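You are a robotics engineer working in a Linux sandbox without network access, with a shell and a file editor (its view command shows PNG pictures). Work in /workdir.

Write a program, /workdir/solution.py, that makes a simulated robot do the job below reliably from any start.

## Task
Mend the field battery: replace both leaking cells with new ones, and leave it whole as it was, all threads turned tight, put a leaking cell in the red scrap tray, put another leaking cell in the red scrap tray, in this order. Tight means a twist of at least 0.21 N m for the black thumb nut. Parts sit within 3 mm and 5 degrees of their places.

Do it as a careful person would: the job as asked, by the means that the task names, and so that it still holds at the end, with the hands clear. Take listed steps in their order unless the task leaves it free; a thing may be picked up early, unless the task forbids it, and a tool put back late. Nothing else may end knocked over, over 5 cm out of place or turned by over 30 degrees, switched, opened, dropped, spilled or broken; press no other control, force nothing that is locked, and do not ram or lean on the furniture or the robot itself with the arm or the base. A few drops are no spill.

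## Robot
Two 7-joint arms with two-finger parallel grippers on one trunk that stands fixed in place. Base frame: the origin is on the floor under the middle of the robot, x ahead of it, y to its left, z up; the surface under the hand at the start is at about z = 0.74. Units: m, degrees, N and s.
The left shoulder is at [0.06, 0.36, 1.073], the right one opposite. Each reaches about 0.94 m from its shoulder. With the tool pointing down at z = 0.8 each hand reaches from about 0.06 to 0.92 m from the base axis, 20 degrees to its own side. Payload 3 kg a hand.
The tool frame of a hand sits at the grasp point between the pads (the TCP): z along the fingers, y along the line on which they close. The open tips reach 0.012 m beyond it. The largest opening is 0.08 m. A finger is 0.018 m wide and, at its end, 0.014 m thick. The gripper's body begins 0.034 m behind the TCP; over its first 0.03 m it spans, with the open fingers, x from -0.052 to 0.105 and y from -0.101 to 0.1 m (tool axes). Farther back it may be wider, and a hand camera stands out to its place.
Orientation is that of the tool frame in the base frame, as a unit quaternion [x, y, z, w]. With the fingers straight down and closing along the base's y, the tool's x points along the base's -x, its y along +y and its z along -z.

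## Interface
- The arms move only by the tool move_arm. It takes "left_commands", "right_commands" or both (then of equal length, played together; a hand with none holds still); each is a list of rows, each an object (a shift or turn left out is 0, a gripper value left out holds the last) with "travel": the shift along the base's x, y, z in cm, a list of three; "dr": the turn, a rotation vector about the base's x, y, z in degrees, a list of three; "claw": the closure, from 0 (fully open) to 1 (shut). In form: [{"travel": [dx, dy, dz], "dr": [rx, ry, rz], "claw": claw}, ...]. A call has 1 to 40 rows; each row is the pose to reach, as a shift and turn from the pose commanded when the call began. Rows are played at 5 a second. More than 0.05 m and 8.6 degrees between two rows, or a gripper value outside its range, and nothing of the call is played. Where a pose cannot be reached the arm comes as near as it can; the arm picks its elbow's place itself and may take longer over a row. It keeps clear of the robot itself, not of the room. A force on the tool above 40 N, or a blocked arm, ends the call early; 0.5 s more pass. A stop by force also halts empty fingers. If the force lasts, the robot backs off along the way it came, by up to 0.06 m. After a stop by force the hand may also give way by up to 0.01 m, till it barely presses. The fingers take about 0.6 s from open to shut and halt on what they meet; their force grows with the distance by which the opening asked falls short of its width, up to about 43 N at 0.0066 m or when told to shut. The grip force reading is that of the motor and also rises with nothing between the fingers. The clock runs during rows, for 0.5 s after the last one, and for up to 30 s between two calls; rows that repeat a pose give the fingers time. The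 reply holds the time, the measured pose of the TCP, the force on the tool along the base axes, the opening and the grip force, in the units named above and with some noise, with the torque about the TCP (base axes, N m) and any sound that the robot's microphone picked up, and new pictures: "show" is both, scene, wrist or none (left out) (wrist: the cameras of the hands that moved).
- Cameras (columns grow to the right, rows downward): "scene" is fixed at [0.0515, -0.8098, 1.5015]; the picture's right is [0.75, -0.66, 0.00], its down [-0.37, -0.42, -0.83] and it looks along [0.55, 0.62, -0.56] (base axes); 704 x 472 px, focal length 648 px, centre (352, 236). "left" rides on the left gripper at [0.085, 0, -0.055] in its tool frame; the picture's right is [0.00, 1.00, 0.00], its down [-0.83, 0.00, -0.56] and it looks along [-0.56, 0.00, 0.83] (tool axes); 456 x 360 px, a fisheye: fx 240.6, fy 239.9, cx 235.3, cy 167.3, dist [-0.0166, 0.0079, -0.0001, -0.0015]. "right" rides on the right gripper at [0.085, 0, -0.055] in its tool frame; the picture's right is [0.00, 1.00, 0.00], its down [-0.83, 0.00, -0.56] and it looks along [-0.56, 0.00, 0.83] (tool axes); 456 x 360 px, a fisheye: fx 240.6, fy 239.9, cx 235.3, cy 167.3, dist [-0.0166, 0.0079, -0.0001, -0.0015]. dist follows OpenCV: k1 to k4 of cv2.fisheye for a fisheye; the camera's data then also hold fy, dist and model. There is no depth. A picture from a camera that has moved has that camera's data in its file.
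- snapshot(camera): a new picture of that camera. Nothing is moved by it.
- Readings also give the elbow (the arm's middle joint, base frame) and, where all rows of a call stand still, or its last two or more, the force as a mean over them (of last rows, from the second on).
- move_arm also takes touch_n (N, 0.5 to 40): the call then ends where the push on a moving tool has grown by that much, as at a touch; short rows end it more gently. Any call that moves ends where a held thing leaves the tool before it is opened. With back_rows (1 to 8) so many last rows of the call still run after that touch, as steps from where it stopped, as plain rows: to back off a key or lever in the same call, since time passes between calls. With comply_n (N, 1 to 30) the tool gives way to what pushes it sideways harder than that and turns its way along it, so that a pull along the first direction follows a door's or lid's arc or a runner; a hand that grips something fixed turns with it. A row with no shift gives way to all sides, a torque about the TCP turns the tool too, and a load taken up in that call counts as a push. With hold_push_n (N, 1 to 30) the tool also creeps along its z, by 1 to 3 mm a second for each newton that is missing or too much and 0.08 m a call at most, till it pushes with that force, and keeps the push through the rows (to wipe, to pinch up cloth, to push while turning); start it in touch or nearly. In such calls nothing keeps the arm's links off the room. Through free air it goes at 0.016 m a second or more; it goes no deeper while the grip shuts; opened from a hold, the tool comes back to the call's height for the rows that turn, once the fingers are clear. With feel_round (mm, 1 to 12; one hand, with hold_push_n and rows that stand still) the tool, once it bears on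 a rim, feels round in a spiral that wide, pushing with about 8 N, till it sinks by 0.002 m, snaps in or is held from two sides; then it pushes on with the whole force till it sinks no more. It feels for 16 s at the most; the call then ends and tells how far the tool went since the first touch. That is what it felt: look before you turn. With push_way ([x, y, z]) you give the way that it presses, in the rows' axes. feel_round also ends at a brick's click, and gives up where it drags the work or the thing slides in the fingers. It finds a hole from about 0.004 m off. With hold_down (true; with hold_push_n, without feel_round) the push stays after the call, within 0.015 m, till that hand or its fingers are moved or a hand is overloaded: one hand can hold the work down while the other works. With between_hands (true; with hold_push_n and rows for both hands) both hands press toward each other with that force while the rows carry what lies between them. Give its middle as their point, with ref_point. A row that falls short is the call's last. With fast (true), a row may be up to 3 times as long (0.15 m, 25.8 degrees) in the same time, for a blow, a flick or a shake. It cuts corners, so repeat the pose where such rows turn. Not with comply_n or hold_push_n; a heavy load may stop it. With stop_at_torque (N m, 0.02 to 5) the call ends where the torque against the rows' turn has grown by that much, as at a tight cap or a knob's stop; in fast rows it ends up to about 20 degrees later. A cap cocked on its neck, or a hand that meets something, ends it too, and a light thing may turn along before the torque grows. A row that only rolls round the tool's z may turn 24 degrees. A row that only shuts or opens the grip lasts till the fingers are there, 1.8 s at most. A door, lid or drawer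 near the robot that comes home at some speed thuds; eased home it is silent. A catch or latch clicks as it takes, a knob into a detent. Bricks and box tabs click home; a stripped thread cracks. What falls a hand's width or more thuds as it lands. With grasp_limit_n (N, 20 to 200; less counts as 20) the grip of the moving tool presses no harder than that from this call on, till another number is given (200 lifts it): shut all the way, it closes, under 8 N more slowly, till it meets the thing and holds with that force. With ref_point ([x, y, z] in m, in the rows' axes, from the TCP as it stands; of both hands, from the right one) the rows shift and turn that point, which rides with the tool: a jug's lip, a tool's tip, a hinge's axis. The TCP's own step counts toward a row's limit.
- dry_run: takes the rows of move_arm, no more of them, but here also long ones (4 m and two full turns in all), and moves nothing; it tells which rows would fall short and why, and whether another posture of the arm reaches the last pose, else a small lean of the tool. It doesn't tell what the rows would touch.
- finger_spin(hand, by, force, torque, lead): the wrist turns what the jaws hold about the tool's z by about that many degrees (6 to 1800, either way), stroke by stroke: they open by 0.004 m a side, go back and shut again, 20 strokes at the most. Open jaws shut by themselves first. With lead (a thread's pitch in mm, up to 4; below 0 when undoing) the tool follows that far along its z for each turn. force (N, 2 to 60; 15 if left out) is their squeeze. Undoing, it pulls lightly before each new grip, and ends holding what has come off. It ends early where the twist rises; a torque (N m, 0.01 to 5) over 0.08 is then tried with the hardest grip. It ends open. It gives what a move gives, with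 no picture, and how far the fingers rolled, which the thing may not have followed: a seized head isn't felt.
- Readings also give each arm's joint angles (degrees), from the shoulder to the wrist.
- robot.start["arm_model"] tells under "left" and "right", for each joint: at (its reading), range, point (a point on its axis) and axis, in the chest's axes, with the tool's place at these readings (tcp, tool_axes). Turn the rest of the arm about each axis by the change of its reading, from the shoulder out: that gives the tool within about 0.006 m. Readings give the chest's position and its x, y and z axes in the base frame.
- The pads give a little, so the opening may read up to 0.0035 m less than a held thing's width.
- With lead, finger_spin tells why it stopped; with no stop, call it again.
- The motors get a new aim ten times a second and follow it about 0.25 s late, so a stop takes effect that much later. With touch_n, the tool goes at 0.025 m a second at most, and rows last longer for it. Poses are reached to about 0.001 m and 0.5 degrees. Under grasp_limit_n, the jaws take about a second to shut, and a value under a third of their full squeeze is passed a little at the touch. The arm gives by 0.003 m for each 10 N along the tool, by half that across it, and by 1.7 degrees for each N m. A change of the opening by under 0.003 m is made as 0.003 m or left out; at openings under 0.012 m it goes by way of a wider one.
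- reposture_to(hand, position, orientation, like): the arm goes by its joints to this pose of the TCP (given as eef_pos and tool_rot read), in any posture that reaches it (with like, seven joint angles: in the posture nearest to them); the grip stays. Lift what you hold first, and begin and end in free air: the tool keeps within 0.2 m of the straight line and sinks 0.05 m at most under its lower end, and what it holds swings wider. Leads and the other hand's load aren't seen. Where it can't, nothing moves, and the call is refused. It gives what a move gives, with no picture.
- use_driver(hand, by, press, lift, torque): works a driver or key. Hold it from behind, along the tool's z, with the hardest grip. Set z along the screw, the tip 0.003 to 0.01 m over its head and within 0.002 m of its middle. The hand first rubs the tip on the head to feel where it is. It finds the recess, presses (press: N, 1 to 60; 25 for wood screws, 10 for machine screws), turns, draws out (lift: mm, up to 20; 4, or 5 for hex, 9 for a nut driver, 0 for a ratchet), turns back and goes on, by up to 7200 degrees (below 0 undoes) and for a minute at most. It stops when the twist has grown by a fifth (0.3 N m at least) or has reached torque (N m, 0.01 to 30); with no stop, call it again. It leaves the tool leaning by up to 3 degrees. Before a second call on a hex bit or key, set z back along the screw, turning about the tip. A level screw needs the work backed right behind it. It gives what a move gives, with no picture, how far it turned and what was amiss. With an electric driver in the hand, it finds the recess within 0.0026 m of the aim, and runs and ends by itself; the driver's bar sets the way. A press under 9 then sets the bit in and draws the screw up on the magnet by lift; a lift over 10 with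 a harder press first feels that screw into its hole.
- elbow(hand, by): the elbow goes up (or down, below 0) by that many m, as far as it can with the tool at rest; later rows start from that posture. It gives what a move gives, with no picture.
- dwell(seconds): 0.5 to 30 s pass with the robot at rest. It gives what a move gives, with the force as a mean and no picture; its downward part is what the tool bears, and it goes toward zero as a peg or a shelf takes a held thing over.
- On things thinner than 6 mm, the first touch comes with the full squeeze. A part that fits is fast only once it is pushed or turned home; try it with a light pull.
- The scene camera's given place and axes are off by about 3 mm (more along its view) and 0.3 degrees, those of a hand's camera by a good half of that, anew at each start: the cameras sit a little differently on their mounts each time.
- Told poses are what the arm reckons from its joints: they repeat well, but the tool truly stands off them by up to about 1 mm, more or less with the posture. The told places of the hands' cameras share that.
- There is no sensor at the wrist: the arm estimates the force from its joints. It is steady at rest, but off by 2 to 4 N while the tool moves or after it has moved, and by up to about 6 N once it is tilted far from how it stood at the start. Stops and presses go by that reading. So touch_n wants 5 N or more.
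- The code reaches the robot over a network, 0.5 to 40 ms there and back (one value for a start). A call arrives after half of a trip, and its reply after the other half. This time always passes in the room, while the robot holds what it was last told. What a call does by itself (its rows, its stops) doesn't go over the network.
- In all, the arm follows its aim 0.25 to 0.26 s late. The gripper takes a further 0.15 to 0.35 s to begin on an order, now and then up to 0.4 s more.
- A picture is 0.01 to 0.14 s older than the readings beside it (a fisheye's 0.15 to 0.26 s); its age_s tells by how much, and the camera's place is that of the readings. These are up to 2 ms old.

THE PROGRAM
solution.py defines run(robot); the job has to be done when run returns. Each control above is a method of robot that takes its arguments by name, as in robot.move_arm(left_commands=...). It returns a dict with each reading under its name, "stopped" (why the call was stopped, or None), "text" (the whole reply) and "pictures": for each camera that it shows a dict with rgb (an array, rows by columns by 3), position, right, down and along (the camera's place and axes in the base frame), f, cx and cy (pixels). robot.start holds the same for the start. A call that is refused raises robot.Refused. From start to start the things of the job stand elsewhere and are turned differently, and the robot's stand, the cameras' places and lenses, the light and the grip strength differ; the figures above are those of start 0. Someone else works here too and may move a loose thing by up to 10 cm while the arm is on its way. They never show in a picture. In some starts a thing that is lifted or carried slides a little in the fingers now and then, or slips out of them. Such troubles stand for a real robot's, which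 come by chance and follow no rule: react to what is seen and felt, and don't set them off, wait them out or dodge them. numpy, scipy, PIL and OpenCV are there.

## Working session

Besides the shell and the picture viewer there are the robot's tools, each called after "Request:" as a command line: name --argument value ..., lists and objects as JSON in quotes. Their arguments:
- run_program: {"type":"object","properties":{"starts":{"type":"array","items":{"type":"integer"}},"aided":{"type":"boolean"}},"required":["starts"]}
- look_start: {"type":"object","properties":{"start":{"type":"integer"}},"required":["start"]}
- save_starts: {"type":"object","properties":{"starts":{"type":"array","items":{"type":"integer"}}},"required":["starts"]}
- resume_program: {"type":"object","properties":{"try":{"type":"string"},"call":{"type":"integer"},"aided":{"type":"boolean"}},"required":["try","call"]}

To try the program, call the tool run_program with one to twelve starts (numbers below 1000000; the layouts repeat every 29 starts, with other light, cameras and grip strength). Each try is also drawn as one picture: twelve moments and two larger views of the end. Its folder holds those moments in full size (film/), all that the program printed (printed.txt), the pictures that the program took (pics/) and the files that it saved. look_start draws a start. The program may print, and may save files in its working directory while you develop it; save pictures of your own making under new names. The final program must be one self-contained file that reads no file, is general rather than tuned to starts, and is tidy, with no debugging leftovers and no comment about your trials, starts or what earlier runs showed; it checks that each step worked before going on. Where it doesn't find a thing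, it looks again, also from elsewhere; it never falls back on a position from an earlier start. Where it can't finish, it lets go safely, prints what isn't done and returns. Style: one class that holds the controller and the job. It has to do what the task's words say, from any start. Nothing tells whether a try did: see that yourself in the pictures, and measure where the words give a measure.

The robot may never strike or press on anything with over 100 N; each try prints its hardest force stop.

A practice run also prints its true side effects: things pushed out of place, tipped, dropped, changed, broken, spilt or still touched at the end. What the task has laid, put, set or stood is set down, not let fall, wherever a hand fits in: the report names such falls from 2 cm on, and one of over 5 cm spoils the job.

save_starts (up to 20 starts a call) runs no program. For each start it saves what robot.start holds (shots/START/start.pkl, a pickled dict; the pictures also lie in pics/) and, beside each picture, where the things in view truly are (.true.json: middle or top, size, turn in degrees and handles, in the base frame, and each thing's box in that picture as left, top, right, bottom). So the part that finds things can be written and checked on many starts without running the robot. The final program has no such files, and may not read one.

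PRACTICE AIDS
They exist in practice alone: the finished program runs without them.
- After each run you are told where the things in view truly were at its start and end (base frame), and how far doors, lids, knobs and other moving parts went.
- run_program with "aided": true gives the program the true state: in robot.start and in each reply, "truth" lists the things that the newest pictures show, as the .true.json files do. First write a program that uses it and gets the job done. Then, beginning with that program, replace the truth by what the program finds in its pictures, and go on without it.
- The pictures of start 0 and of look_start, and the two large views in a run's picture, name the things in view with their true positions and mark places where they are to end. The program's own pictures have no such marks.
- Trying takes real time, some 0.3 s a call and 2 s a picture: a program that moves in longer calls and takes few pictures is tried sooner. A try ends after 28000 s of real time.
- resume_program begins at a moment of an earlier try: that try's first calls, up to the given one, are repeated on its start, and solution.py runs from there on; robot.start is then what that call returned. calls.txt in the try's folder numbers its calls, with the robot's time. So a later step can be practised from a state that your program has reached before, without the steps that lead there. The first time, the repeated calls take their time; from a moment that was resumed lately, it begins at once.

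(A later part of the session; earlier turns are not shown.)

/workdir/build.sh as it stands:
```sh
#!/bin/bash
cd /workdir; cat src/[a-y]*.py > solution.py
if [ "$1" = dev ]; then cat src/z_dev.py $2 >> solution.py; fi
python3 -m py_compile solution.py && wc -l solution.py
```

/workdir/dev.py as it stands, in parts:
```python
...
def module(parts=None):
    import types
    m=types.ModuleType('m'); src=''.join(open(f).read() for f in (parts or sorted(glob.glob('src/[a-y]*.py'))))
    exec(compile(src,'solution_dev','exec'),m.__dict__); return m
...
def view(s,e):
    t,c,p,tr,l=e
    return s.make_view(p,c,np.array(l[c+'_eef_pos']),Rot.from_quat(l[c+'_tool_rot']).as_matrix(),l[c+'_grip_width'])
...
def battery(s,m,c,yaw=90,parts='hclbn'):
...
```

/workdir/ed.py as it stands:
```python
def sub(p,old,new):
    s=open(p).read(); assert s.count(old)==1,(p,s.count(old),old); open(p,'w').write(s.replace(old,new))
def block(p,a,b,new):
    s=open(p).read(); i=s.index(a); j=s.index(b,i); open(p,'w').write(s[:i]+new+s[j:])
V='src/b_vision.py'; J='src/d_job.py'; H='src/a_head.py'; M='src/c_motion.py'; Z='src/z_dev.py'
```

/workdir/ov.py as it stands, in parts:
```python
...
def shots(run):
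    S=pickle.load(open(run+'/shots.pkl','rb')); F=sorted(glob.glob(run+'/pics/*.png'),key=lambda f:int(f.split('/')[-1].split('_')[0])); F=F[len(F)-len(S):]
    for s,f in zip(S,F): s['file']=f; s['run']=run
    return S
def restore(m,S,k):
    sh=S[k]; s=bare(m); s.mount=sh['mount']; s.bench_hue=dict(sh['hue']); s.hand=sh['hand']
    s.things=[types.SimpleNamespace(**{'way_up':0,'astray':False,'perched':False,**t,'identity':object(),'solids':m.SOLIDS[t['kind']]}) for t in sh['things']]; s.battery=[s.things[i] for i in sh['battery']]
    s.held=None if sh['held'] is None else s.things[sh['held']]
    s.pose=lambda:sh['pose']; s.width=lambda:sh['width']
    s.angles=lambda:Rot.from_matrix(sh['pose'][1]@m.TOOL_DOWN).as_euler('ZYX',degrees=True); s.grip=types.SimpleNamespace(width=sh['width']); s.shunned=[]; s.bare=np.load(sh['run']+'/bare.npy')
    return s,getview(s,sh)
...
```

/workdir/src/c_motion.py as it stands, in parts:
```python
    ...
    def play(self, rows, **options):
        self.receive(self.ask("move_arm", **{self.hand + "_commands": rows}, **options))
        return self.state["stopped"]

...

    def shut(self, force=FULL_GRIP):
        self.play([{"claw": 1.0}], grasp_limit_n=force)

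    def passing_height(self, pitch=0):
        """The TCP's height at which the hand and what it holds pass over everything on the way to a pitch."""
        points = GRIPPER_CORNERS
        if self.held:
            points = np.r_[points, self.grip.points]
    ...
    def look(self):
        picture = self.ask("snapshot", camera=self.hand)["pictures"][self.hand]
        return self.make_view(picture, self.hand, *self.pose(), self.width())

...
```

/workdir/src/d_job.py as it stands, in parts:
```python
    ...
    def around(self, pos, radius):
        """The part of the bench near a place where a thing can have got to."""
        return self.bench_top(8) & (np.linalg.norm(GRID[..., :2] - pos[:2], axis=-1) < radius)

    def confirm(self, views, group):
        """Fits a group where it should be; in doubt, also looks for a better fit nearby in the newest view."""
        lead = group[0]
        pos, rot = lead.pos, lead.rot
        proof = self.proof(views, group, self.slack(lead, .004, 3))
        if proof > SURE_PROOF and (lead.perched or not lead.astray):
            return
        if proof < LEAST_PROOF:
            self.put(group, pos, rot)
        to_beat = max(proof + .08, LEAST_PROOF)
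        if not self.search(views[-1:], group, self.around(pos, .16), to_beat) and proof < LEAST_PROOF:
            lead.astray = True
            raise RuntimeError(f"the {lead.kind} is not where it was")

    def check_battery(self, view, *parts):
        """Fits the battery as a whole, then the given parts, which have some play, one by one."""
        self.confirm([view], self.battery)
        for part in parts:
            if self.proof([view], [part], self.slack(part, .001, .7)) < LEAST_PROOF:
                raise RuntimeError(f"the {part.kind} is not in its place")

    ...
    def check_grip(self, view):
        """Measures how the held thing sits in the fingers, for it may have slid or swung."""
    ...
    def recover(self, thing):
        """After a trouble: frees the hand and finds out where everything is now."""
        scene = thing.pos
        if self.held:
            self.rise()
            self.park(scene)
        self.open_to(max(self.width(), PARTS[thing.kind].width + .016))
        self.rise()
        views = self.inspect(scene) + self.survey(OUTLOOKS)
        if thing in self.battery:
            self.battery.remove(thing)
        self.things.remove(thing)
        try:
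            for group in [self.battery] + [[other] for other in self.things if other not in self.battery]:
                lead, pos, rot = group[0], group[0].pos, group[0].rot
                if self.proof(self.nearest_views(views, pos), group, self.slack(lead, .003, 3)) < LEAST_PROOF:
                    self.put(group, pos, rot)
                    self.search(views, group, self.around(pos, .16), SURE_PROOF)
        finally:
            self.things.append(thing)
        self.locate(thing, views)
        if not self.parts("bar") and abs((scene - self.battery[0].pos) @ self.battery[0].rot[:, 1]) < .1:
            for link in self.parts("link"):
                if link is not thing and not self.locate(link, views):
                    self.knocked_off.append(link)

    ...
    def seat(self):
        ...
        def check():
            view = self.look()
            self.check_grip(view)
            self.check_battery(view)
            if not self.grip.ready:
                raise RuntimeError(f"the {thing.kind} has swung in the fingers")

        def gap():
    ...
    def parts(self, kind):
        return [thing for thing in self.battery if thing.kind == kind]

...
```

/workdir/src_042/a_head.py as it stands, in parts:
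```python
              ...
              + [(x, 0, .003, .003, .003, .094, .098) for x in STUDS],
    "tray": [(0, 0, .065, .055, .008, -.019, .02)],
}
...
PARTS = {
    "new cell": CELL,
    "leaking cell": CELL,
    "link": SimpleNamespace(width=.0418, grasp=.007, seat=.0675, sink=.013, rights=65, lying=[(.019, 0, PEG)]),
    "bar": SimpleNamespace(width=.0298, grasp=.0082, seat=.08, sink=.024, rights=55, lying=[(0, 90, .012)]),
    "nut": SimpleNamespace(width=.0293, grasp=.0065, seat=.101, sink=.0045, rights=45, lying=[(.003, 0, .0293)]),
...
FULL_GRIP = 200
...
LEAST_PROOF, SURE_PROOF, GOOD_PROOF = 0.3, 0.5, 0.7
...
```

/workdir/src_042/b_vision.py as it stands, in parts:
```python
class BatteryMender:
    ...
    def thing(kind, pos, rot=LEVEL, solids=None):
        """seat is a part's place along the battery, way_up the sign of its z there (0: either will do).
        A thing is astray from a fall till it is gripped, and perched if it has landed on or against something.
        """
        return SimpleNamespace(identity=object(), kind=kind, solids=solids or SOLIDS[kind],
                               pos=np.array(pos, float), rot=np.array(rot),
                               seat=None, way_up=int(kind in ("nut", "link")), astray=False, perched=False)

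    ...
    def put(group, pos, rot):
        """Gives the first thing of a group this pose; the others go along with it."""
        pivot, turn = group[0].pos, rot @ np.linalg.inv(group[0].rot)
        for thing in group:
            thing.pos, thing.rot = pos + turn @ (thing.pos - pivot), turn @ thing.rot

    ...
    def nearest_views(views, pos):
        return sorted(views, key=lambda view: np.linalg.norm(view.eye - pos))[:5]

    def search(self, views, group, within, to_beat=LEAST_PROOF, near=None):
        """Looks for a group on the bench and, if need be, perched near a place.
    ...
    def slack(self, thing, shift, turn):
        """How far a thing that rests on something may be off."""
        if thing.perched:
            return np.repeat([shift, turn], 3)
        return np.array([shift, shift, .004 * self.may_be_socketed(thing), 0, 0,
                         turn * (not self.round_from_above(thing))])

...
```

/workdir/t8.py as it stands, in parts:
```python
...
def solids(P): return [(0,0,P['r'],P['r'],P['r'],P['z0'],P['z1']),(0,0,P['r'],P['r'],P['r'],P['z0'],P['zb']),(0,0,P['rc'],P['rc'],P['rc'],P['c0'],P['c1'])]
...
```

```bash
cd /workdir && python3 - <<'E'
from ed import *
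sub(M,'''    def shut(self, force=FULL_GRIP):
        self.play([{"claw": 1.0}], grasp_limit_n=force)
''','''    def shut(self, force=FULL_GRIP):
        """Shuts the fingers, and again if a stop by force has halted them short of a firm grip."""
        for _ in range(3):
            if not self.play([{"claw": 1.0}], grasp_limit_n=force):
                return
        raise RuntimeError(f"the {self.hand} fingers were stopped: {self.state['stopped']}")
''')
sub(H,'"tray": [(0, 0, .065, .055, .008, -.019, .02)],','"tray": [(0, 0, .063, .053, .008, -.017, .0185)],')
sub(J,'''    def confirm(self, views, group):
        """Fits a group where it should be; in doubt, also looks for a better fit nearby in the newest view."""
        lead = group[0]
        pos, rot = lead.pos, lead.rot
        proof = self.proof(views, group, self.slack(lead, .004, 3))
        if proof > SURE_PROOF and (lead.perched or not lead.astray):
            return
        if proof < LEAST_PROOF:
            self.put(group, pos, rot)
        to_beat = max(proof + .08, LEAST_PROOF)
        if not self.search(views[-1:], group, self.around(pos, .16), to_beat) and proof < LEAST_PROOF:
            lead.astray = True
''','''    def refit(self, views, group):
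        """Fits a group from where it should be and, in doubt, also from beside that. Tells how well it fits."""
        lead, fits = group[0], []
        pos, rot = lead.pos, lead.rot
        for x, y in product((0, -.005, .005), repeat=2):
            self.put(group, pos + (x, y, 0), rot)
            proof = self.proof(views, group, self.slack(lead, .004, 3)) - .05 * bool(fits)
            fits.append((proof, lead.pos, lead.rot))
            if fits[0][0] > SURE_PROOF:
                break
        proof, *pose = max(fits, key=lambda fit: fit[0])
        self.put(group, *(pose if proof > LEAST_PROOF else (pos, rot)))
        return proof

    def confirm(self, views, group):
        """Fits a group where it should be; in doubt, also looks for a better fit nearby in the newest view."""
        lead, proof = group[0], self.refit(views, group)
        if proof > SURE_PROOF and (lead.perched or not lead.astray):
            return
        to_beat = max(proof + .08, LEAST_PROOF)
        if not self.search(views[-1:], group, self.around(lead.pos, .16), to_beat) and proof < LEAST_PROOF:
            lead.astray = lead.kind in PARTS
''')
sub(J,'''                lead, pos, rot = group[0], group[0].pos, group[0].rot
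                if self.proof(self.nearest_views(views, pos), group, self.slack(lead, .003, 3)) < LEAST_PROOF:
                    self.put(group, pos, rot)
                    self.search(views, group, self.around(pos, .16), SURE_PROOF)
''','''                if self.refit(self.nearest_views(views, group[0].pos), group) < LEAST_PROOF:
                    self.search(views, group, self.around(group[0].pos, .16), SURE_PROOF)
''')
sub(J,'''        if not self.parts("bar") and abs((scene - self.battery[0].pos) @ self.battery[0].rot[:, 1]) < .1:
''','''        along, across, _ = np.abs((scene - self.battery[0].pos) @ self.battery[0].rot)
        if not self.parts("bar") and along < .2 + thing.solids[0][2] and across < .1:
''')
sub(J,'''            view = self.look()
            self.check_grip(view)
            self.check_battery(view)
            if not self.grip.ready:
''','''            view = self.look()
            if self.check_grip(view) < LEAST_PROOF:
                raise RuntimeError(f"the {thing.kind} is not where the fingers took it")
            self.check_battery(view)
            if not self.grip.ready:
''')
E
diff -r src src_042 | head -5; cat ov.py | head -50; grep -h "  grip " runs/043_*/log.txt runs/040_*/log.txt runs/041_*/log.txt 2>/dev/null | awk '{for(i=3;i<=NF;i++) if($i ~ /^-?[0-9]\.[0-9][0-9]$/){k=$3; print $i,k; break}}' | sort -n | head -30 | tr '\n' ';'
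```

```text
diff -r src/a_head.py src_042/a_head.py
41c41
<     "tray": [(0, 0, .063, .053, .008, -.017, .0185)],
---
>     "tray": [(0, 0, .065, .055, .008, -.019, .02)],
# python3 ov.py RUN out.png cols zoom shot... : overlays of the model as it stood when the NEXT picture was taken (or 'p' suffix: prior)
from dev import *
import sys,types
def shots(run):
    S=pickle.load(open(run+'/shots.pkl','rb')); F=sorted(glob.glob(run+'/pics/*.png'),key=lambda f:int(f.split('/')[-1].split('_')[0])); F=F[len(F)-len(S):]
    for s,f in zip(S,F): s['file']=f; s['run']=run
    return S
def restore(m,S,k):
    sh=S[k]; s=bare(m); s.mount=sh['mount']; s.bench_hue=dict(sh['hue']); s.hand=sh['hand']
    s.things=[types.SimpleNamespace(**{'way_up':0,'astray':False,'perched':False,**t,'identity':object(),'solids':m.SOLIDS[t['kind']]}) for t in sh['things']]; s.battery=[s.things[i] for i in sh['battery']]
    s.held=None if sh['held'] is None else s.things[sh['held']]
    s.pose=lambda:sh['pose']; s.width=lambda:sh['width']
    s.angles=lambda:Rot.from_matrix(sh['pose'][1]@m.TOOL_DOWN).as_euler('ZYX',degrees=True); s.grip=types.SimpleNamespace(width=sh['width']); s.shunned=[]; s.bare=np.load(sh['run']+'/bare.npy')
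    return s,getview(s,sh)
def getview(s,sh): return s.make_view(load(sh['file']),sh['hand'],*sh['pose'],sh['width'])
if __name__=='__main__':
    m=module(); run=sys.argv[1]; S=shots(run); ims=[]; z=float(sys.argv[4])
    for a in sys.argv[5:]:
        k=int(a.rstrip('cr')); s,v=restore(m,S,k)
        im=cv2.resize(paint(v),None,fx=2,fy=2) if a.endswith('c') else overlay(s,v,[] if a.endswith('r') else [[t] for t in s.things if np.linalg.norm(t.pos-v.eye)<.45])
        im=cv2.resize(im,None,fx=z/2,fy=z/2,interpolation=cv2.INTER_AREA); cv2.putText(im,a,(5,20),0,.6,(255,255,0),2); ims.append(im)
    sheet(ims,sys.argv[2],int(sys.argv[3]))
0.04 link;0.05 link;0.05 link;0.06 link;0.07 link;0.08 link;0.10 link;0.15 link;0.16 link;0.16 link;0.17 link;0.18 link;0.18 link;0.20 link;0.21 link;0.21 link;0.21 link;0.21 link;0.22 link;0.22 new;0.23 link;0.23 link;0.23 new;0.24 new;0.25 link;0.25 new;0.25 new;0.26 link;0.26 link;0.26 new;
```

```bash
cd /workdir && python3 - <<'E'
import glob,re,collections
import numpy as np
R=collections.defaultdict(list)
for f in sorted(glob.glob('runs/0[34]*/log.txt')):
    ctx=None
    for l in open(f):
        w=l.split()
        if len(w)>1 and w[1] in('seat','park','scrap','take','recover'): ctx=w[1]
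        m=re.match(r'(\d+)   grip (.*?) (-?\d\.\d\d) (\[.*?\]) pitch (\S+) tilt (\S+) ?(.*)',l)
        if m:
            R[ctx,m[2]].append((float(m[3]),f[5:-8],m[1],m[4],m[6],m[7]))
for k,v in sorted(R.items(),key=str):
    v.sort(); print(k,len(v),np.round(np.percentile([x[0] for x in v],[0,1,5,50]),2))
    if k[0]=='seat':
        for x in v[:14]:
            if x[0]<.4: print('    ',x)
E
```

```text
('park', 'bar') 27 [0.7  0.71 0.74 0.83]
('park', 'leaking cell') 54 [0.33 0.44 0.6  0.78]
('park', 'link') 48 [0.04 0.05 0.07 0.61]
('park', 'new cell') 25 [0.22 0.22 0.24 0.84]
('park', 'nut') 57 [0.26 0.3  0.66 0.87]
('scrap', 'leaking cell') 44 [0.53 0.55 0.58 0.76]
('seat', 'bar') 65 [0.7  0.71 0.72 0.82]
('seat', 'link') 73 [0.05 0.05 0.21 0.62]
     (0.05, '043_start44', '308', '[-0.8, -0.2, 17.6]', '0.0', 'err [-0.3, -89.8, 48.0] tilt 0')
     (0.05, '043_start44', '312', '[-0.8, -0.1, 17.9]', '0.0', 'err [0.7, -90.5, 18.5] tilt 0')
     (0.2, '041_start37', '1329', '[0.1, -0.1, 17.5]', '0.0', 'err [0.2, 3.9, -10.0] tilt 0')
     (0.21, '041_start37', '1020', '[-0.5, -0.3, 12.5]', '0.0', 'err [-0.7, 1.6, -7.3] tilt 0')
     (0.21, '041_start37', '1379', '[0.1, -0.0, 9.1]', '0.0', 'err [-0.6, 3.8, -2.1] tilt 0')
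     (0.21, '041_start37', '790', '[-0.2, -0.1, 17.3]', '0.1', 'err [-0.2, 2.8, -9.0] tilt 0')
     (0.23, '041_start37', '1137', '[-0.7, 0.1, 9.8]', '0.1', 'err [-0.2, 2.8, -2.6] tilt 0')
     (0.25, '041_start37', '1181', '[-1.0, 0.0, 6.7]', '0.0', 'err [0.3, 2.6, 0.7] tilt 0')
     (0.26, '041_start37', '1279', '[0.5, -0.6, 16.4]', '0.1', 'err [-0.7, 3.9, -9.2] tilt 0')
     (0.27, '041_start37', '1230', '[-0.6, -0.7, 7.4]', '0.1', 'err [-1.0, 2.8, -0.8] tilt 0')
('seat', 'new cell') 117 [0.24 0.25 0.4  0.7 ]
     (0.24, '041_start37', '764', '[0.3, -0.2, 21.1]', '0.0', 'err [0.1, 0.9, -0.0] tilt 2')
     (0.25, '041_start37', '378', '[-3.0, -0.3, 26.6]', '0.1', 'err [-1.2, 0.8, -3.7] tilt 3')
     (0.25, '041_start37', '761', '[0.3, -0.2, 21.6]', '0.0', 'err [-0.4, 1.4, -0.9] tilt 0')
     (0.26, '041_start37', '455', '[-0.7, -0.2, 21.5]', '0.1', 'err [0.1, 1.6, -0.2] tilt 0')
     (0.28, '041_start37', '382', '[-2.5, -0.7, 22.6]', '0.1', 'err [-1.4, 1.2, 0.6] tilt 3')
     (0.3, '041_start37', '769', '[0.3, -0.3, 21.4]', '0.0', 'err [-0.7, 1.7, -0.8] tilt 2')
('seat', 'nut') 106 [0.59 0.61 0.71 0.86]
```

```bash
cd /workdir && python3 - <<'E'
from ed import *
sub(J,'if self.check_grip(view) < LEAST_PROOF:','if self.check_grip(view) < LEAST_PROOF / 2:')
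E
cat > t19.py <<'E'
from ov import *
import sys,time
m=module()
for run in sorted(glob.glob('runs/04[03]_start*')):
    try: L=open(run+'/log.txt').read().split('\n'); S=shots(run)
    except Exception: continue
    k=None
    for i,l in enumerate(L):
        if 'look #' in l: k=int(l.split('#')[1]); n=l.split()[0]; first=True
        mm=re.match(r'(\d+)   fit (holder|tray) (\d\.\d\d)',l)
        if mm and float(mm[3])<.5 and mm[1]==n and not any('recover' in x for x in L[max(0,i-60):i] if x.split()[:1] and False):
            s,v=restore(m,S,k)
            g=s.battery if mm[2]=='holder' else [t for t in s.things if t.kind=='tray']
            if not g: continue
            p0=g[0].pos; t0=time.time(); p=s.refit([v],g)
            print(run[5:],n,k,mm[2],mm[3],'->',round(p,2),np.round((g[0].pos-p0)*1000,1)[:2],round(time.time()-t0,1),flush=True)
E
python3 t19.py 2>&1 | tail -60
```

```text
043_start44 317 60 holder 0.32 -> 0.32 [0.2 0.2] 2.0
043_start44 378 78 tray 0.48 -> 0.81 [-2.7 -2.1] 0.0
043_start44 416 87 holder 0.30 -> 0.72 [-5.2  0.2] 1.6
043_start44 608 128 holder 0.26 -> 0.72 [-4.2 -0.5] 2.0
043_start44 642 138 holder 0.35 -> 0.64 [-1. -2.] 0.2
043_start44 657 142 holder 0.45 -> 0.72 [-2.8  1.6] 2.0
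043_start44 810 156 tray 0.37 -> 0.85 [ 0.8 -2.1] 0.0
043_start49 569 91 tray 0.49 -> 0.9 [1.3 2. ] 0.0
043_start49 592 96 tray 0.40 -> 0.9 [1.9 0.7] 0.0
043_start50 575 92 tray 0.46 -> 0.88 [-1.4 -1.4] 0.0
043_start52 263 48 tray 0.43 -> 0.0 [0. 0.] 0.0
043_start52 615 103 tray 0.49 -> 0.79 [0.2 2.4] 0.0
043_start53 701 124 tray 0.45 -> 0.0 [0. 0.] 0.0
043_start55 265 48 tray 0.39 -> 0.0 [0. 0.] 0.0
043_start58 630 104 tray 0.46 -> 0.81 [0.3 1.1] 0.0
043_start59 576 92 tray 0.47 -> 0.86 [ 0.2 -4.6] 0.0
043_start59 599 97 tray 0.45 -> 0.84 [ 2.6 -0.1] 0.0
```

```bash
cd /workdir && ./build.sh && awk 'length>120' solution.py | wc -l && (python3 -m pyflakes solution.py 2>/dev/null; true) && cat t15.py | head -40
```

```text
1563 solution.py
0
# bench for locate(): every recovery in the given runs.  python3 t15.py list | python3 t15.py run [perched|all] [part]
from ov import *
import sys,time
m=module()
N={"new cell": "blue dry cell", "leaking cell": "leaking cell", "nut": "black thumb nut", "link": "yellow cell link","bar": "clamp bar"}
def cen(o): return o.pos+o.rot[:,2]*.0115*(o.kind=='link')
def case(run,a,b):
    S=shots(run); s,_=restore(m,S,b); return S,s
if sys.argv[1]=='list':
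    C=[]
    for run in sorted(glob.glob('runs/02[2-5]_start*')+glob.glob('runs/03[6]_start*')+glob.glob('runs/04[1-9]_start*')):
        try: L=open(run+'/log.txt').read().split('\n'); S=shots(run)
        except Exception: continue
        for i,l in enumerate(L):
            w=l.split()
            if len(w)>2 and w[1]=='recover':
                looks=[]
                for x in L[i+1:]:
                    if ' look #' in x: looks.append(int(x.split('#')[1]))
                    elif not (' move ' in x or ' dry ' in x): break
                if len(looks)<6: continue
                kind=next(k for k in N if l.split('recover ')[1].startswith(k))
                try: s,_=restore(m,S,looks[-1])
                except Exception as e: continue
                ts=[k for k,t in enumerate(s.things) if t.kind==kind and t.astray]
                if len(ts)!=1: continue
                t=s.things[ts[0]]
                T=[x for k in looks[::-1] for x in S[k]['truth'] or [] if x['name']==N[kind] and 'centre' in x and all(np.linalg.norm(cen(o)-x['centre'])>.012 for o in s.things if o.kind==kind and o is not t)]
                if not T or T[0]['centre'][2]<.7: continue
                c,tilt=T[0]['centre'],T[0]['tilt']
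                if any(r==run and np.linalg.norm(np.array(c)-c2)<.003 for r,_,_,_,_,c2,_,_ in C): continue
                plain=c[2]<{'bar':.757,'nut':.757,'link':.762}.get(kind,.7725) and min(abs(tilt-x) for x in (0,90,180)+((120,149) if kind=='link' else ()))<3
                C.append((run,kind,ts[0],looks[0],looks[-1],c,tilt,plain))
    pickle.dump(C,open('cases.pkl','wb')); print(len(C),sum(not c[-1] for c in C))
else:
    C=pickle.load(open('cases.pkl','rb')); C=[c for c in C if sys.argv[2]=='all' or c[-1]==(sys.argv[2]=='plain')]
    if len(sys.argv)>3: C=C[int(sys.argv[3])::2]
    bad=0;t0=time.time()
    for run,kind,k,a,b,c,tilt,plain in C:
        S,s=case(run,a,b); V=[getview(s,S[j]) for j in range(a,b+1)]; t=s.things[k]; s.held=None
```

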